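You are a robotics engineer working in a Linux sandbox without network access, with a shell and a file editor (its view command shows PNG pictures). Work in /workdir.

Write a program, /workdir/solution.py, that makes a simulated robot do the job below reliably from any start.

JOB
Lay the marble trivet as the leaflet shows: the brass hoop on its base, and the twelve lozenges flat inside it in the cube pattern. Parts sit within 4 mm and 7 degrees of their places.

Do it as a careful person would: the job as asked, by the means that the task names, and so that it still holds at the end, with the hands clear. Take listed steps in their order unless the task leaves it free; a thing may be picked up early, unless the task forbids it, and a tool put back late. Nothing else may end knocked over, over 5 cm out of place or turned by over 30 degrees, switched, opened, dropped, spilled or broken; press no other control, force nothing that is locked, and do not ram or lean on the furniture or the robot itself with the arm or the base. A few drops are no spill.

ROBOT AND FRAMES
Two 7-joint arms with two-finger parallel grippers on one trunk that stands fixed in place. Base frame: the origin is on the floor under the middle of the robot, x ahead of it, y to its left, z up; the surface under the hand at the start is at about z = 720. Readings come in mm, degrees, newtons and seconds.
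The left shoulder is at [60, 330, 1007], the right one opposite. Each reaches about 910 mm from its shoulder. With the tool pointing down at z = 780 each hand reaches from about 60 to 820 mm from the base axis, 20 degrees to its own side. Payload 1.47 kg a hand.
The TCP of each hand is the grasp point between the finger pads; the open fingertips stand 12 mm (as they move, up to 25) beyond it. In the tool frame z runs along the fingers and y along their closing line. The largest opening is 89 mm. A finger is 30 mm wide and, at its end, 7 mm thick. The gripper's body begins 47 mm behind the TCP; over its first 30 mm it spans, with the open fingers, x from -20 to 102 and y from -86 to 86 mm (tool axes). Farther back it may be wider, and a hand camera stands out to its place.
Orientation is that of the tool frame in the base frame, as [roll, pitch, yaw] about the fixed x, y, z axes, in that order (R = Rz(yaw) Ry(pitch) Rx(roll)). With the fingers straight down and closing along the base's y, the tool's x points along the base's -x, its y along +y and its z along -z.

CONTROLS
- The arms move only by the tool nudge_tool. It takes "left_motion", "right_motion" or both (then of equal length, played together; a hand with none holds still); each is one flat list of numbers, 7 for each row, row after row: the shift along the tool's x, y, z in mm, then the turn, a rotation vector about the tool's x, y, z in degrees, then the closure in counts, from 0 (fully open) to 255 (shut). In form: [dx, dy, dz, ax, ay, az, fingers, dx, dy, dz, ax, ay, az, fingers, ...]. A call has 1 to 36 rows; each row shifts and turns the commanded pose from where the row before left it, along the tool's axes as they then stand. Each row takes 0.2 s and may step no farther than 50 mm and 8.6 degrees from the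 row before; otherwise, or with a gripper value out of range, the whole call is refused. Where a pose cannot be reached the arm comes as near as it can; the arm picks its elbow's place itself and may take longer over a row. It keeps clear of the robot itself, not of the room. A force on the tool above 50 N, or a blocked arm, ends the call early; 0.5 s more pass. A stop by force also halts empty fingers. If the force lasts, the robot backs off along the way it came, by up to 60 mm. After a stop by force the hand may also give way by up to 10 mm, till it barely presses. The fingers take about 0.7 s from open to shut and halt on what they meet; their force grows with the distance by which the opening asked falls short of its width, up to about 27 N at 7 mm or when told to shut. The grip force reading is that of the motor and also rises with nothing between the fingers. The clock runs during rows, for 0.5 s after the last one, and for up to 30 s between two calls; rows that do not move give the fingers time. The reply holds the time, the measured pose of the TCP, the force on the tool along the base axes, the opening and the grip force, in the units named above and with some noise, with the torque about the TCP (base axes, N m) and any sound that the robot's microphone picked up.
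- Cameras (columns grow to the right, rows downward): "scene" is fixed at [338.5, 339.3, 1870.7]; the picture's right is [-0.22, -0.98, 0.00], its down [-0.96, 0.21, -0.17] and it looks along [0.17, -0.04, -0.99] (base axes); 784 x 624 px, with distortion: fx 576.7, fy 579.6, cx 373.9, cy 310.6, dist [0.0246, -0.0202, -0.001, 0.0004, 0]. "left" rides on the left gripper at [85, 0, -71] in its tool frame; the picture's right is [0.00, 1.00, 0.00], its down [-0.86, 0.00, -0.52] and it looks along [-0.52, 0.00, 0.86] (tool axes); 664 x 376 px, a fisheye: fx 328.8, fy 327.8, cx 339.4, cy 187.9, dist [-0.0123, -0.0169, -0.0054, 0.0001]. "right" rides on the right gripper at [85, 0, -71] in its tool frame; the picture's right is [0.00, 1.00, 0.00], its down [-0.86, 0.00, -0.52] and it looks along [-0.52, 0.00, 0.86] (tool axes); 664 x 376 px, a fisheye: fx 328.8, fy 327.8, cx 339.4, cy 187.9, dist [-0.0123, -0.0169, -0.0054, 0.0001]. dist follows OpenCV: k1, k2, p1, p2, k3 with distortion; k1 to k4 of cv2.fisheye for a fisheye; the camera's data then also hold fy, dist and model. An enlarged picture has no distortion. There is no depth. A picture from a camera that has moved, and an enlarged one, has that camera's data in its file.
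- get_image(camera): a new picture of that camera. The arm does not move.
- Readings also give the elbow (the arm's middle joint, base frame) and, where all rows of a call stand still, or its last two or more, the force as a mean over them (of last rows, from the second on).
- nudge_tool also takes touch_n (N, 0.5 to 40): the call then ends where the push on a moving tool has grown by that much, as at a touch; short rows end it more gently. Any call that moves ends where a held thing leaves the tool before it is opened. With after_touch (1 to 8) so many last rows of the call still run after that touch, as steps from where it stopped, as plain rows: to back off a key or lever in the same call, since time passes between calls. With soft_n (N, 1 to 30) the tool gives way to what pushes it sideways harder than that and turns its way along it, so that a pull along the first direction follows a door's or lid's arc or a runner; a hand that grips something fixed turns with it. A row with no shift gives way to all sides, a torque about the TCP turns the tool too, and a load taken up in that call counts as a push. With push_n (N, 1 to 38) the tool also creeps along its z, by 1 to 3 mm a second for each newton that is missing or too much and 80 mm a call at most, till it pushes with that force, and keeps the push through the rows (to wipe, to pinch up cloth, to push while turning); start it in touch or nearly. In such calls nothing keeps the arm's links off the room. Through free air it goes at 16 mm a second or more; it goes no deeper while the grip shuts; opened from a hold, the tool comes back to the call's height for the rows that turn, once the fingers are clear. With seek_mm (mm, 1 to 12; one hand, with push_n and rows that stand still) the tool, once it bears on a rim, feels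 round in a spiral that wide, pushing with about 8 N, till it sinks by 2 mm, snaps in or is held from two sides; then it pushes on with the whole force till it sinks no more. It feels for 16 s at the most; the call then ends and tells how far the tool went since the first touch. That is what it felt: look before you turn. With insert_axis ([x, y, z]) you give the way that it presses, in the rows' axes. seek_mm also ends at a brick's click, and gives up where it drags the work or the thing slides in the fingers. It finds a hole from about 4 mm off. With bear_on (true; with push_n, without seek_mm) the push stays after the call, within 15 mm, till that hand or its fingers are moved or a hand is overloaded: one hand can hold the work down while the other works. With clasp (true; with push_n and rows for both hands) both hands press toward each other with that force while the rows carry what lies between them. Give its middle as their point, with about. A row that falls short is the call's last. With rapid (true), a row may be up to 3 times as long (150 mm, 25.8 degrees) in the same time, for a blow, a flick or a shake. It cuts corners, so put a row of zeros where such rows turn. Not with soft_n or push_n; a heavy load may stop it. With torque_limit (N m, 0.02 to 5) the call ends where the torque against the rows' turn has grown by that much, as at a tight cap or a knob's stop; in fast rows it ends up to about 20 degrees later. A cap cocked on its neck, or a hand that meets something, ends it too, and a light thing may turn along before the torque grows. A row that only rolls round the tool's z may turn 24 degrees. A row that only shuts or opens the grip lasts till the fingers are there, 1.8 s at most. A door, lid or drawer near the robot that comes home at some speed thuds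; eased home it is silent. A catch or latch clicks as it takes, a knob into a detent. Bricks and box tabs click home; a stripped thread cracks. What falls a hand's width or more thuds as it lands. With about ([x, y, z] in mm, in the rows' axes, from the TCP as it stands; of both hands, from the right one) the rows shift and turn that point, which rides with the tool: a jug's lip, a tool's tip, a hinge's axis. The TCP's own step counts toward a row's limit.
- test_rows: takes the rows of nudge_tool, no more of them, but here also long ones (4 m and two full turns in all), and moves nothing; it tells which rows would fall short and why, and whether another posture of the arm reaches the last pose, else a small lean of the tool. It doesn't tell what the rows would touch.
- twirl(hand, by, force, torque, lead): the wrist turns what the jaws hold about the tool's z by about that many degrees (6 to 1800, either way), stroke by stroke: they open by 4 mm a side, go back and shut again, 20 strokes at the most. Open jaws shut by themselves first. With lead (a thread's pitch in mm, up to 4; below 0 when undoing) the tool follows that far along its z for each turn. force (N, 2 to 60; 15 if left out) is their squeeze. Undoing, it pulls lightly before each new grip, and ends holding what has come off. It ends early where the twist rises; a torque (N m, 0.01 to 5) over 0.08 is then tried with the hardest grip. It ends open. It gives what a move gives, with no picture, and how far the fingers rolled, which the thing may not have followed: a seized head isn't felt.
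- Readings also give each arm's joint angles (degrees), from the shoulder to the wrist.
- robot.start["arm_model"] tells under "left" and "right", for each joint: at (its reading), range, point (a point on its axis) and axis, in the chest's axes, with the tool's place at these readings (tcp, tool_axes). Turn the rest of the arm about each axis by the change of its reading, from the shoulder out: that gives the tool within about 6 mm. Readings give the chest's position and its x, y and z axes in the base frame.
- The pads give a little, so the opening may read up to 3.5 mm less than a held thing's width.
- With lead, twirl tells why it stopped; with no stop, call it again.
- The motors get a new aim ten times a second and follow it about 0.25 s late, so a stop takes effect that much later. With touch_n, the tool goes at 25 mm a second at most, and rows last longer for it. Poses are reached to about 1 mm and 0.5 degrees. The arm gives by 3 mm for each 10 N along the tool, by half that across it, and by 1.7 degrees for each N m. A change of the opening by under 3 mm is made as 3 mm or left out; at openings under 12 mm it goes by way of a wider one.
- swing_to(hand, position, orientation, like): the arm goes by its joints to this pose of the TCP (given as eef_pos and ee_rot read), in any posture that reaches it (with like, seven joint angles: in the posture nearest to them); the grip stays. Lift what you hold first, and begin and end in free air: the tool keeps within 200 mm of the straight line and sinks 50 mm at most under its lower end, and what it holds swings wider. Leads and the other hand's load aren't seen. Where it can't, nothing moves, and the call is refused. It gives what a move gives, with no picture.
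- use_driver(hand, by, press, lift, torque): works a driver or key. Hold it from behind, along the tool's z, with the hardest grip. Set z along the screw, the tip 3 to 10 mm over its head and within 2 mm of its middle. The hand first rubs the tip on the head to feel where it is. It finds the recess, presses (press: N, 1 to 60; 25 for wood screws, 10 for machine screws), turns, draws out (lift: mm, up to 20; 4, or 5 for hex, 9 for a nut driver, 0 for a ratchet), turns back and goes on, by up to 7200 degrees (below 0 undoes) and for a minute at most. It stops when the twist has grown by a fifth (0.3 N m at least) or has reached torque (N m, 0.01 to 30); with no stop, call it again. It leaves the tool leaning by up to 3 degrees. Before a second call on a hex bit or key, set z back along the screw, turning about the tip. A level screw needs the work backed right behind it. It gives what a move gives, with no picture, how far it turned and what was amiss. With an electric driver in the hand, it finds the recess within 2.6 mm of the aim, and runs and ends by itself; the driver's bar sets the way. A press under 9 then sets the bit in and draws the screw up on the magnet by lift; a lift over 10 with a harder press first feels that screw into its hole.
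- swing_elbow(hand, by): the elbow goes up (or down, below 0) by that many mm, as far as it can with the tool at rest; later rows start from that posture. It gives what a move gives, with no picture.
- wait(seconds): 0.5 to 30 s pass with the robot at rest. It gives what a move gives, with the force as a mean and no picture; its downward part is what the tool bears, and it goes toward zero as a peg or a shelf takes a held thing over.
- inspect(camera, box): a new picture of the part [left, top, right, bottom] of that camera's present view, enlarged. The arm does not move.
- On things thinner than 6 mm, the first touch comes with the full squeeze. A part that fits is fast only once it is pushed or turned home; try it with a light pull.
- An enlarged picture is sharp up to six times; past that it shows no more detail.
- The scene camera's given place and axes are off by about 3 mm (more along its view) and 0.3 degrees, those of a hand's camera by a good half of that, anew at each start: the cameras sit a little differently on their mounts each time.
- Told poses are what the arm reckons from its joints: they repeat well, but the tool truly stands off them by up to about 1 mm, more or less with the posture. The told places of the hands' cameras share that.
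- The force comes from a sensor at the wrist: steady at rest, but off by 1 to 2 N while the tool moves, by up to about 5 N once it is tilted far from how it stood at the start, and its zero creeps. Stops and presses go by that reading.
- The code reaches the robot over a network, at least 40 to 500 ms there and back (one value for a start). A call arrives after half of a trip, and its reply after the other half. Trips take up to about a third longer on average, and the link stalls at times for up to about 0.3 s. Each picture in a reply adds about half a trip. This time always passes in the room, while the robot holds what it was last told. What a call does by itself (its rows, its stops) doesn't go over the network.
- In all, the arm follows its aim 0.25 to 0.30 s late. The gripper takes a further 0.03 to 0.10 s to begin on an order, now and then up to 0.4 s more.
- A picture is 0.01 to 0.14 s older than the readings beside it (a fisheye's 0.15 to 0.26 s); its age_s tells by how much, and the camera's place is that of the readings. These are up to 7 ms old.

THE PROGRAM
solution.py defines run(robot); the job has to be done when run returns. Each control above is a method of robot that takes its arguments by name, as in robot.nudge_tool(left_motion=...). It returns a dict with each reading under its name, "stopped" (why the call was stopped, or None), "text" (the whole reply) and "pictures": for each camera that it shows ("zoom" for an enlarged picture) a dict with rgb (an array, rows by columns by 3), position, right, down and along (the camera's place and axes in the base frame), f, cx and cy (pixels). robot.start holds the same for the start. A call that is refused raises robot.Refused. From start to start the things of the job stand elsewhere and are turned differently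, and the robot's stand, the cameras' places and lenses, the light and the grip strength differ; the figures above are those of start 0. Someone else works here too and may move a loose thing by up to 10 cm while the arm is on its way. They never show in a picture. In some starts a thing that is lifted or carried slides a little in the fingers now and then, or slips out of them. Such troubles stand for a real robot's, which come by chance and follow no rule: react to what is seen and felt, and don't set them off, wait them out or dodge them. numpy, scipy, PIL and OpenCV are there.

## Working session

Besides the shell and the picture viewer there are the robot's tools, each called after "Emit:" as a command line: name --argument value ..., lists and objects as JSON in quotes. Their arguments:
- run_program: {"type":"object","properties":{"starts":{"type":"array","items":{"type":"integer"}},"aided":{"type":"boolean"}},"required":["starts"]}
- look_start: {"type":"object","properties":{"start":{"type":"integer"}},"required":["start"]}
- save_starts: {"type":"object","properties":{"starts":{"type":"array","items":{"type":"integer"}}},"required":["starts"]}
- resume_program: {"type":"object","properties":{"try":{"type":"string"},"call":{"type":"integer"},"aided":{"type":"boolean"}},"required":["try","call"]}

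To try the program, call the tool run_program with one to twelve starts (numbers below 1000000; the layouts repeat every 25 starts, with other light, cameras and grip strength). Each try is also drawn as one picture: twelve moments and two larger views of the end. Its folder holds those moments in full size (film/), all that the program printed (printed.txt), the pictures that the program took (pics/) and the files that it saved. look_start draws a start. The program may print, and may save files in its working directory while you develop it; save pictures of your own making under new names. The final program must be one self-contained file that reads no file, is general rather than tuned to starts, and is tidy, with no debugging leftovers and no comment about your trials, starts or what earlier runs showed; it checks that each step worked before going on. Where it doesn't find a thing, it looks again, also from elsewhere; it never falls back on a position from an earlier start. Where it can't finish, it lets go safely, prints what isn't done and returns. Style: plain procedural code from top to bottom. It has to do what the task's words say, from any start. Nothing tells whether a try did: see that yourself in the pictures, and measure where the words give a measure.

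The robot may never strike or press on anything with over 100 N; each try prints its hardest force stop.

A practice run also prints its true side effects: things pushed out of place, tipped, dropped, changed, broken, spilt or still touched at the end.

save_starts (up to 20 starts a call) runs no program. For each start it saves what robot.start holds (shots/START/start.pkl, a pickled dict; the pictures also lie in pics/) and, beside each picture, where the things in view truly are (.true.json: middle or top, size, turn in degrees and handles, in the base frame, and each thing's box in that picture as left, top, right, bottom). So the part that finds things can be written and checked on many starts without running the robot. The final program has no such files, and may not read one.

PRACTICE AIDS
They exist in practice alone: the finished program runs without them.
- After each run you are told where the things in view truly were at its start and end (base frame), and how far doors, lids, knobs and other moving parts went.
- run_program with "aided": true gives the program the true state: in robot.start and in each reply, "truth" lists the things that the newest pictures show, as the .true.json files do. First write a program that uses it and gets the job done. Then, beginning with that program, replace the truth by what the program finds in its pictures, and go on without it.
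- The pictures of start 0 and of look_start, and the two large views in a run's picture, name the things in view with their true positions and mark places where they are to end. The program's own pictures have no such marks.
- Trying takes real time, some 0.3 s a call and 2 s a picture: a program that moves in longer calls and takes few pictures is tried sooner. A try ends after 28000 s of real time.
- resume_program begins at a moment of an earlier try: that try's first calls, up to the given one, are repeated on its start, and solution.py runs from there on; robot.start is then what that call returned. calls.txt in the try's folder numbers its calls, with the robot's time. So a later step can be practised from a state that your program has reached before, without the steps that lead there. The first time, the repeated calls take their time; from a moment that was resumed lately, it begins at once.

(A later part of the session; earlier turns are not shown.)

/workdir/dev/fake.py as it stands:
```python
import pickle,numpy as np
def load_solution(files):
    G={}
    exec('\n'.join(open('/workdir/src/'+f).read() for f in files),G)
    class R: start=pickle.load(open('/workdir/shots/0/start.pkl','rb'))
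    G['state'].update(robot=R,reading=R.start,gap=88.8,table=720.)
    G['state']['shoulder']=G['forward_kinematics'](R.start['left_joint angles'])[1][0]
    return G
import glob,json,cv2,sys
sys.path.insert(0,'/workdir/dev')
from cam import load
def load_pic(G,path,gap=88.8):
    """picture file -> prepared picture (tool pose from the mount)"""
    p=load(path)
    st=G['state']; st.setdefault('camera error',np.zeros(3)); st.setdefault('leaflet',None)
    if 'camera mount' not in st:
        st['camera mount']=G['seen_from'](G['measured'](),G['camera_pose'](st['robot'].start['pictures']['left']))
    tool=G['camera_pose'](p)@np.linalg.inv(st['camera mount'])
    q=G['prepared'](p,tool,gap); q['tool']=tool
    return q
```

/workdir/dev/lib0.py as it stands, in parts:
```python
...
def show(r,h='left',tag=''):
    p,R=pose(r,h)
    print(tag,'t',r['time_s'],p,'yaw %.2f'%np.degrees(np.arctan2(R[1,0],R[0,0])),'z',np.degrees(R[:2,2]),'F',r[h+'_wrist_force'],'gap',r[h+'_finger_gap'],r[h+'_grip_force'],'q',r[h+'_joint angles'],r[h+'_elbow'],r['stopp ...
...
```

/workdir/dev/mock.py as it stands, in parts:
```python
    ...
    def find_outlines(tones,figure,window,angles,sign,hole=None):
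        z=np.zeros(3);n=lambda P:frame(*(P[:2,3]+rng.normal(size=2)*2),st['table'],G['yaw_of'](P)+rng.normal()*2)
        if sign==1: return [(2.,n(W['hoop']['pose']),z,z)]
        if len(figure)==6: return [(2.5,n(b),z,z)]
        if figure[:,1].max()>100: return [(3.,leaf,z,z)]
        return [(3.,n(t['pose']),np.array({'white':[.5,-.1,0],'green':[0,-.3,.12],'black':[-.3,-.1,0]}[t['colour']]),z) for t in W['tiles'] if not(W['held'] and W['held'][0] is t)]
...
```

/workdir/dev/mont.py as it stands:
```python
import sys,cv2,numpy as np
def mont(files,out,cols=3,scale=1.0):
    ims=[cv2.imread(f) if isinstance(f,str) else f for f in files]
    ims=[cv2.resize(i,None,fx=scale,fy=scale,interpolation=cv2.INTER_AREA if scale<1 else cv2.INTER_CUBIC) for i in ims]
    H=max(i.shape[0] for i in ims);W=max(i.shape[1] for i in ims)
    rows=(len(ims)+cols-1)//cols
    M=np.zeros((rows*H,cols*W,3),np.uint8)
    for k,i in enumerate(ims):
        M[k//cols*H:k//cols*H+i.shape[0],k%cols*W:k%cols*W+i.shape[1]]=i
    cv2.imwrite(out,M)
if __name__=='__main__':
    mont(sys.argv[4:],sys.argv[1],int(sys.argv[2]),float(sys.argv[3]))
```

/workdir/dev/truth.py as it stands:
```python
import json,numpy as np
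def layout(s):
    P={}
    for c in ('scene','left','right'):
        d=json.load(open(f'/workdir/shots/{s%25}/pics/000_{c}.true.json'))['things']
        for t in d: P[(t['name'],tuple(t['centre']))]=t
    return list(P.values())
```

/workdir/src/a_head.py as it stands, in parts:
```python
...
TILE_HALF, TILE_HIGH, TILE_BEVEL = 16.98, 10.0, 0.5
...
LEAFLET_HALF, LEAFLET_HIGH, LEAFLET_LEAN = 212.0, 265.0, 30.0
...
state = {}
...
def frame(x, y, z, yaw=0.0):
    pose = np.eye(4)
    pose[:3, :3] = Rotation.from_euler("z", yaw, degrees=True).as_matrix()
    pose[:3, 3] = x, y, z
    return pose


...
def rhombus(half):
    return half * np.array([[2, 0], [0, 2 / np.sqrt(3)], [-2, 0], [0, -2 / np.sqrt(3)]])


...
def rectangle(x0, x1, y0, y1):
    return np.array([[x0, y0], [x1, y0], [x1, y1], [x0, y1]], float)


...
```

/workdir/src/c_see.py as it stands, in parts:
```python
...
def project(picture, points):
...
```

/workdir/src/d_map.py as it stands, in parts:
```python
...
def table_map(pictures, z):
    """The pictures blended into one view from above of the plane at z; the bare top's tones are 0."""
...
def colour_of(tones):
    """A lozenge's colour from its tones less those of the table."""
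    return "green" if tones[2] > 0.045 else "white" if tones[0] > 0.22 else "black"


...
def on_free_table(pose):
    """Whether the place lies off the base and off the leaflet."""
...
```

View /workdir/dev/a.png

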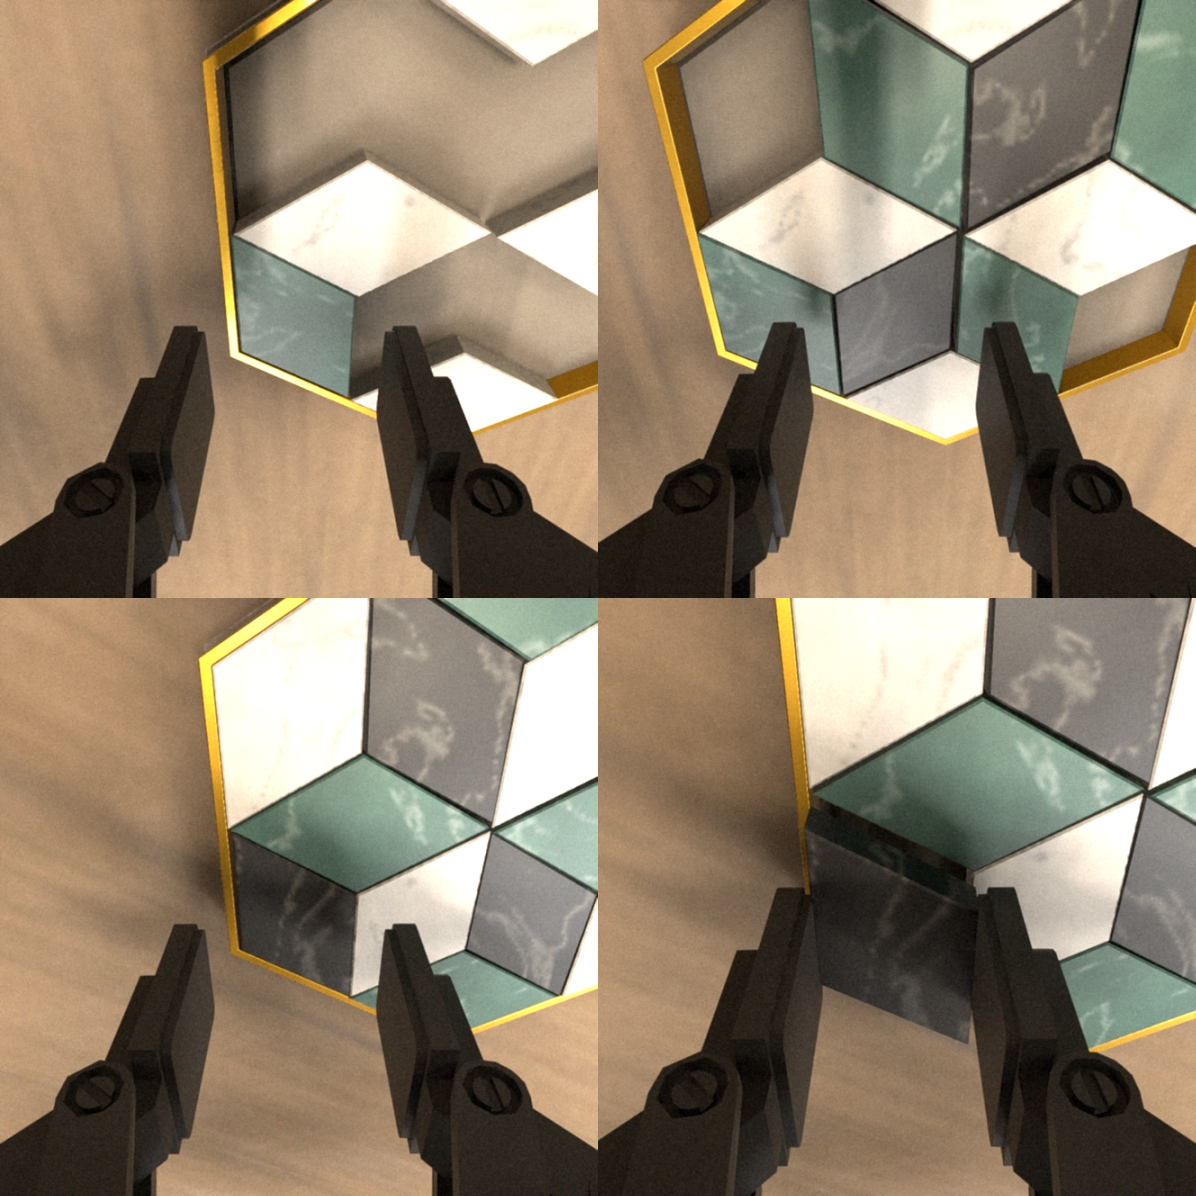

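```bash
cd /workdir; ls runs/017_start3/pics | grep png | tail -4; ls runs/017_start3/film; cat > dev/t8.py <<'EOF'
exec(open('dev/show.py').read())
import glob
C=sorted(glob.glob('runs/017_start3/pics/*_zoom.png'))[-1]
p=load_pic(G,C)
# top view: up = +x (away from the robot), right = -y
u,v=np.meshgrid(np.arange(-100,100,.4),np.arange(-100,100,.4))
P=np.dstack([605-v,330-u,np.full(u.shape,742.)])
a=cv2.remap(p['rgb'],np.float32(project(p,P)),None,cv2.INTER_LINEAR)[:,:,::-1]
s=cv2.imread('runs/017_start3/pics/000_scene.png')
b=cv2.resize(s[10:220,180:450],None,fx=2.4,fy=2.4,interpolation=cv2.INTER_CUBIC)
mont([a,b],'dev/a.png',2,1)
EOF
python3 dev/t8.py
```

```text
622_left.png
626_left.png
630_left.png
635_zoom.png
00_0s.png
01_38s.png
02_74s.png
03_97s.png
04_140s.png
05_194s.png
06_266s.png
07_367s.png
08_506s.png
09_592s.png
10_692s.png
11_772s.png
```

View /workdir/dev/a.png

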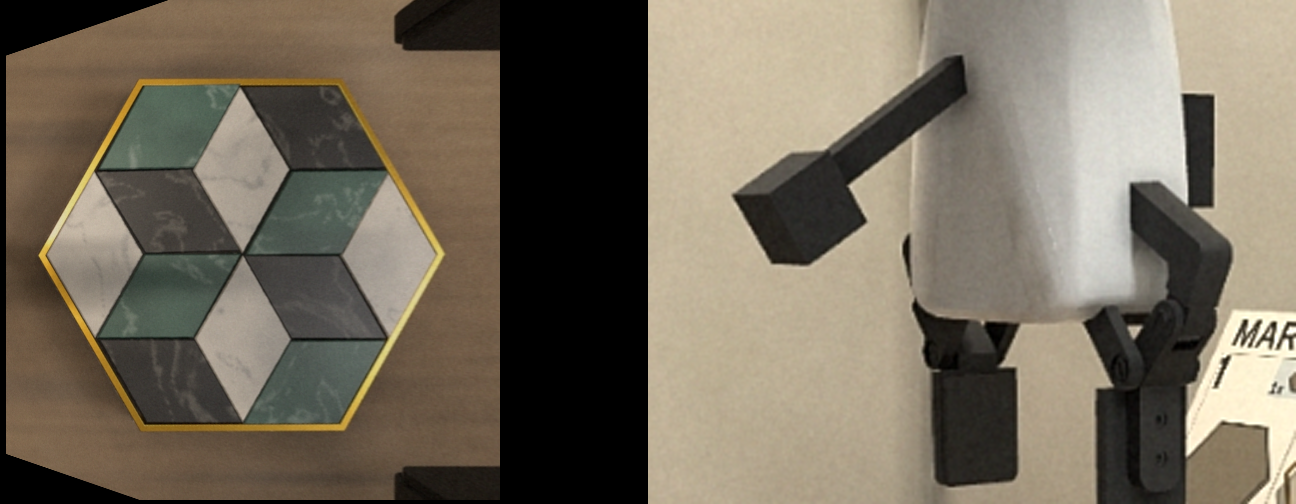

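```bash
cd /workdir; cat >> dev/t8.py <<'EOF'
b=cv2.resize(s[200:440,380:660],None,fx=2.6,fy=2.6,interpolation=cv2.INTER_CUBIC)
mont([a,b],'dev/a.png',2,1)
EOF
python3 dev/t8.py
```

```text
(no output)
```

View /workdir/dev/a.png

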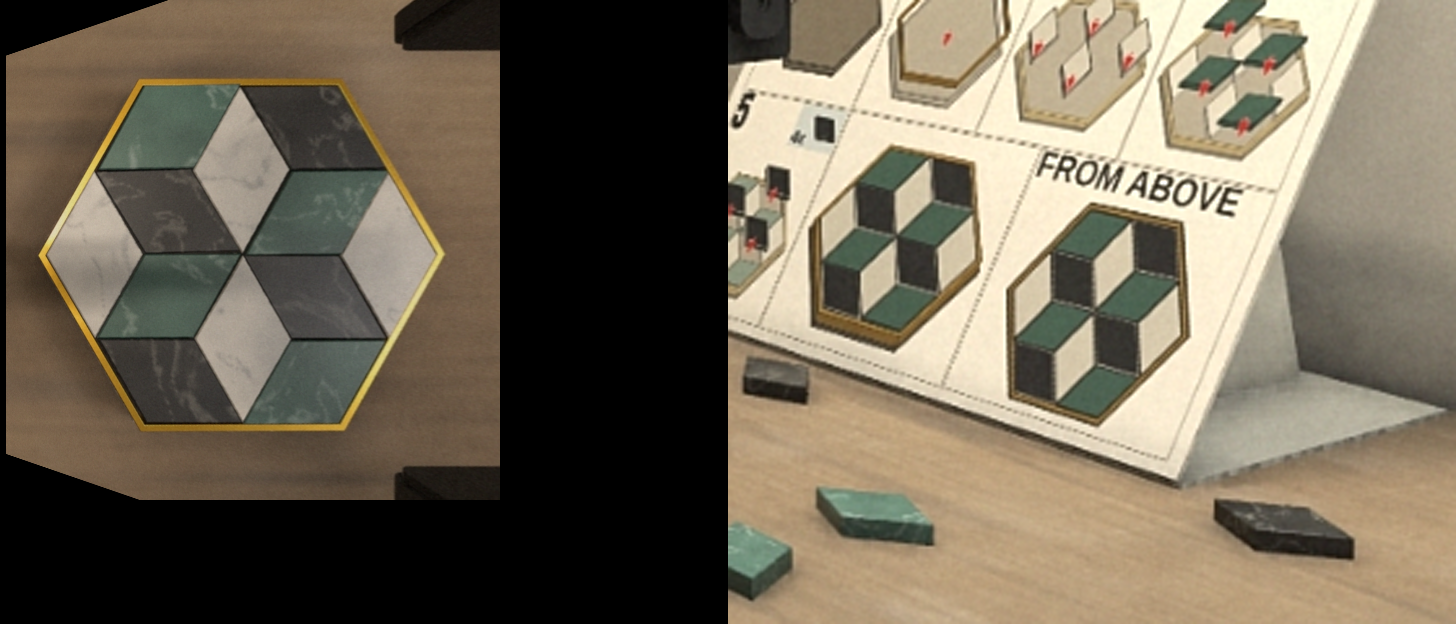

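```bash
cd /workdir; cat > dev/t9.py <<'EOF'
exec(open('dev/show.py').read())
from truth import layout
for run in sys.argv[1:]:
    run,_,k=run.partition(':');k=int(k or 0)
    C=sorted(glob.glob(f'runs/{run}/pics/*_left.png'),key=lambda c:int(c.split('/')[-1].split('_')[0]))[1+4*k:5+4*k]
    P=[load_pic(G,c) for c in C]
    s=int(run.split('start')[1]);b=[t for t in layout(s) if 'base' in t['name']][0]['centre']
    state['base']=frame(*b);state['leaflet']=None
    foot = rectangle(0, 14, -LEAFLET_HALF, LEAFLET_HALF);window = rectangle(-14, 14, -LEAFLET_HALF - 20, LEAFLET_HALF + 20)
    state['leaflet']=find_outlines(table_map(P,720),foot,window,range(-30,31,2),-1)[0][1]
    tones=table_map(P,730)
    O=[o for o in find_outlines(tones, rhombus(TILE_HALF), rhombus(TILE_HALF + 10), range(0, 180, 10), -1) if on_free_table(o[1])]
    ok=[o for o in O if o[0]>1.5 and o[3][1]>-.09]
    print(run,len(ok))
    for c in('white','green','black'):
        T=np.array([o[2]-o[3] for o in ok if colour_of(o[2]-o[3])==c])
        if len(T): print('   ',c,len(T),T.min(0),T.max(0),end='')
    print();print('    rejected',[(round(float(o[0]),1),*o[1][:2,3].astype(int).tolist(),round(float(o[2][1]),2),round(float(o[3][1]),2)) for o in O if not any(o is q for q in ok)][:8])
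EOF
python3 dev/t9.py 011_start{0,1,4,9,12,14,17,24} 017_start3 017_start4 015_start17:1 015_start17:2 | cut -c1-330
```

```text
011_start0 12
    white 4 [ 0.5  -0.19 -0.01] [ 0.56 -0.18 -0.01]    green 4 [-0.06 -0.35  0.1 ] [ 0.11 -0.32  0.16]    black 4 [-0.4  -0.21 -0.01] [-0.13 -0.18 -0.01]
    rejected [(1.1, 188, 868, -0.09, -0.01), (1.0, 998, 902, -0.16, -0.08), (1.0, 150, -250, -0.26, -0.12), (1.0, 192, 508, -0.25, -0.17), (0.9, 150, 802, -0.14, -0.01), (0.9, 808, -192, -0.21, -0.12), (0.9, 386, 526, -0.01, 0.24), (0.9, 252, -180, -0.23, -0.13)]
011_start1 12
    white 4 [ 0.45 -0.22 -0.01] [ 0.58 -0.18 -0.01]    green 4 [-0.05 -0.37  0.11] [ 0.13 -0.34  0.16]    black 4 [-0.4  -0.31 -0.02] [-0.08 -0.2  -0.01]
    rejected [(1.1, 172, 494, -0.44, -0.3), (1.1, 168, 874, -0.19, -0.06), (1.1, 150, 800, -0.21, -0.07), (1.0, 1018, 912, -0.14, -0.07), (1.0, 150, -252, -0.33, -0.15), (1.0, 998, 658, -0.19, -0.14), (1.0, 518, 602, -0.07, 0.12), (0.9, 628, 584, -0.01, 0.22)]
011_start4 12
    white 4 [ 0.48 -0.2  -0.01] [ 0.53 -0.16 -0.  ]    green 4 [-0.07 -0.36  0.15] [ 0.01 -0.35  0.16]    black 4 [-0.41 -0.24 -0.02] [-0.07 -0.2  -0.01]
    rejected [(1.1, 150, -250, -0.26, -0.12), (1.0, 248, -184, -0.24, -0.13), (1.0, 150, 800, -0.14, -0.01), (1.0, 1002, 904, -0.14, -0.07), (0.9, 188, 508, -0.29, -0.19), (0.9, 186, 868, -0.09, -0.03), (0.9, 800, -192, -0.21, -0.1), (0.9, 506, 602, -0.04, 0.16)]
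011_start9 12
    white 4 [ 0.46 -0.19 -0.01] [ 0.53 -0.19 -0.  ]    green 4 [-0.04 -0.35  0.12] [ 0.1  -0.32  0.16]    black 4 [-0.35 -0.23 -0.01] [-0.05 -0.18 -0.01]
    rejected [(1.2, 996, 648, -0.21, -0.14), (1.2, 226, -198, -0.28, -0.14), (1.1, 150, -252, -0.23, -0.1), (1.0, 150, 800, -0.14, -0.03), (1.0, 998, 902, -0.13, -0.07), (0.9, 174, 870, -0.1, -0.04), (0.9, 184, 514, -0.26, -0.18), (0.9, 800, -188, -0.19, -0.1)]
011_start12 12
    white 4 [ 0.47 -0.19 -0.01] [ 0.59 -0.18 -0.01]    green 4 [-0.05 -0.34  0.08] [ 0.2  -0.31  0.15]    black 4 [-0.33 -0.25 -0.01] [-0.15 -0.17 -0.01]
    rejected [(1.0, 150, -248, -0.24, -0.11), (1.0, 1002, 904, -0.14, -0.07), (0.9, 188, 508, -0.23, -0.15), (0.9, 150, 800, -0.13, -0.0), (0.9, 462, 514, -0.02, 0.21), (0.9, 550, 546, -0.03, 0.2), (0.9, 800, -188, -0.18, -0.09), (0.9, 242, -184, -0.22, -0.12)]
011_start14 12
    white 4 [ 0.49 -0.2  -0.01] [ 0.55 -0.18 -0.01]    green 4 [-0.   -0.36  0.08] [ 0.23 -0.33  0.15]    black 4 [-0.43 -0.2  -0.01] [-0.3  -0.18 -0.01]
    rejected [(1.1, 996, 648, -0.1, -0.04), (1.0, 150, -254, -0.28, -0.13), (1.0, 280, -320, -0.18, -0.08), (0.9, 230, 660, -0.17, -0.07), (0.9, 150, 854, -0.21, -0.09), (0.9, 232, 566, -0.28, -0.15), (0.9, 236, 218, -0.29, -0.19), (0.9, 1018, 134, -0.14, -0.07)]
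011_start17 12
    white 4 [ 0.47 -0.2  -0.01] [ 0.52 -0.19 -0.  ]    green 4 [-0.01 -0.36  0.1 ] [ 0.13 -0.32  0.15]    black 4 [-0.37 -0.22 -0.01] [-0.11 -0.2  -0.01]
    rejected [(1.0, 998, 648, -0.21, -0.14), (1.0, 170, 874, -0.12, -0.04), (1.0, 150, 802, -0.15, -0.02), (1.0, 150, -250, -0.28, -0.13), (1.0, 1018, 910, -0.15, -0.07), (0.9, 182, 514, -0.27, -0.19), (0.9, 246, -184, -0.24, -0.12), (0.9, 488, 600, -0.09, 0.09)]
011_start24 12
    white 4 [ 0.48 -0.19 -0.01] [ 0.53 -0.17 -0.01]    green 4 [-0.01 -0.34  0.11] [ 0.11 -0.27  0.14]    black 4 [-0.33 -0.21 -0.02] [-0.22 -0.17 -0.01]
    rejected [(1.0, 978, 660, -0.1, -0.04), (1.0, 150, -252, -0.28, -0.13), (1.0, 230, 564, -0.26, -0.14), (1.0, 1018, 128, -0.14, -0.06), (0.9, 150, 852, -0.17, -0.06), (0.9, 548, 608, -0.03, 0.14), (0.9, 278, -320, -0.16, -0.08), (0.9, 976, 170, -0.18, -0.13)]
017_start3 12
    white 4 [ 0.48 -0.2  -0.01] [ 0.52 -0.17 -0.  ]    green 4 [-0.09 -0.36  0.13] [ 0.02 -0.33  0.16]    black 4 [-0.44 -0.2  -0.01] [-0.08 -0.18 -0.01]
    rejected [(1.2, 990, 666, -0.21, -0.13), (1.0, 150, 800, -0.13, -0.02), (1.0, 150, -258, -0.27, -0.12), (1.0, 256, -184, -0.24, -0.12), (1.0, 998, 908, -0.15, -0.08), (1.0, 724, -180, -0.21, -0.11), (1.0, 170, 866, -0.11, -0.03), (1.0, 186, 514, -0.26, -0.17)]
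017_start4 12
    white 4 [ 0.48 -0.2  -0.01] [ 0.55 -0.16 -0.  ]    green 4 [-0.07 -0.36  0.15] [-0.   -0.34  0.16]    black 4 [-0.4  -0.24 -0.02] [-0.07 -0.2  -0.01]
    rejected [(1.0, 150, -258, -0.25, -0.11), (1.0, 260, -182, -0.24, -0.12), (1.0, 724, -182, -0.23, -0.11), (1.0, 1000, 906, -0.14, -0.07), (1.0, 150, 798, -0.13, -0.01), (1.0, 178, 868, -0.1, -0.03), (0.9, 804, -186, -0.22, -0.12), (0.9, 188, 508, -0.29, -0.19)]
015_start17 10
    white 2 [ 0.49 -0.2  -0.01] [ 0.52 -0.19 -0.01]    green 4 [-0.11 -0.36  0.11] [ 0.06 -0.29  0.16]    black 4 [-0.37 -0.22 -0.01] [-0.07 -0.19 -0.01]
    rejected [(1.2, 822, 884, -0.1, -0.03), (1.1, 150, 628, -0.14, -0.04), (1.0, 972, -106, -0.09, -0.01), (1.0, 176, 546, -0.26, -0.11), (1.0, 1000, -28, -0.17, -0.09), (0.9, 332, -188, -0.22, -0.11), (0.9, 926, -314, -0.22, -0.11), (0.9, 994, 802, -0.14, -0.07)]
015_start17 8
    green 4 [-0.04 -0.35  0.11] [ 0.13 -0.28  0.16]    black 4 [-0.3  -0.23 -0.01] [-0.23 -0.19 -0.01]
    rejected [(1.1, 180, 958, -0.24, -0.16), (1.0, 150, 808, -0.2, -0.07), (0.9, 182, 518, -0.26, -0.16), (0.9, 1006, 728, -0.14, -0.07), (0.8, 176, 568, -0.15, -0.07), (0.8, 178, 626, -0.14, -0.07), (0.8, 364, -184, -0.28, -0.21)]
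```

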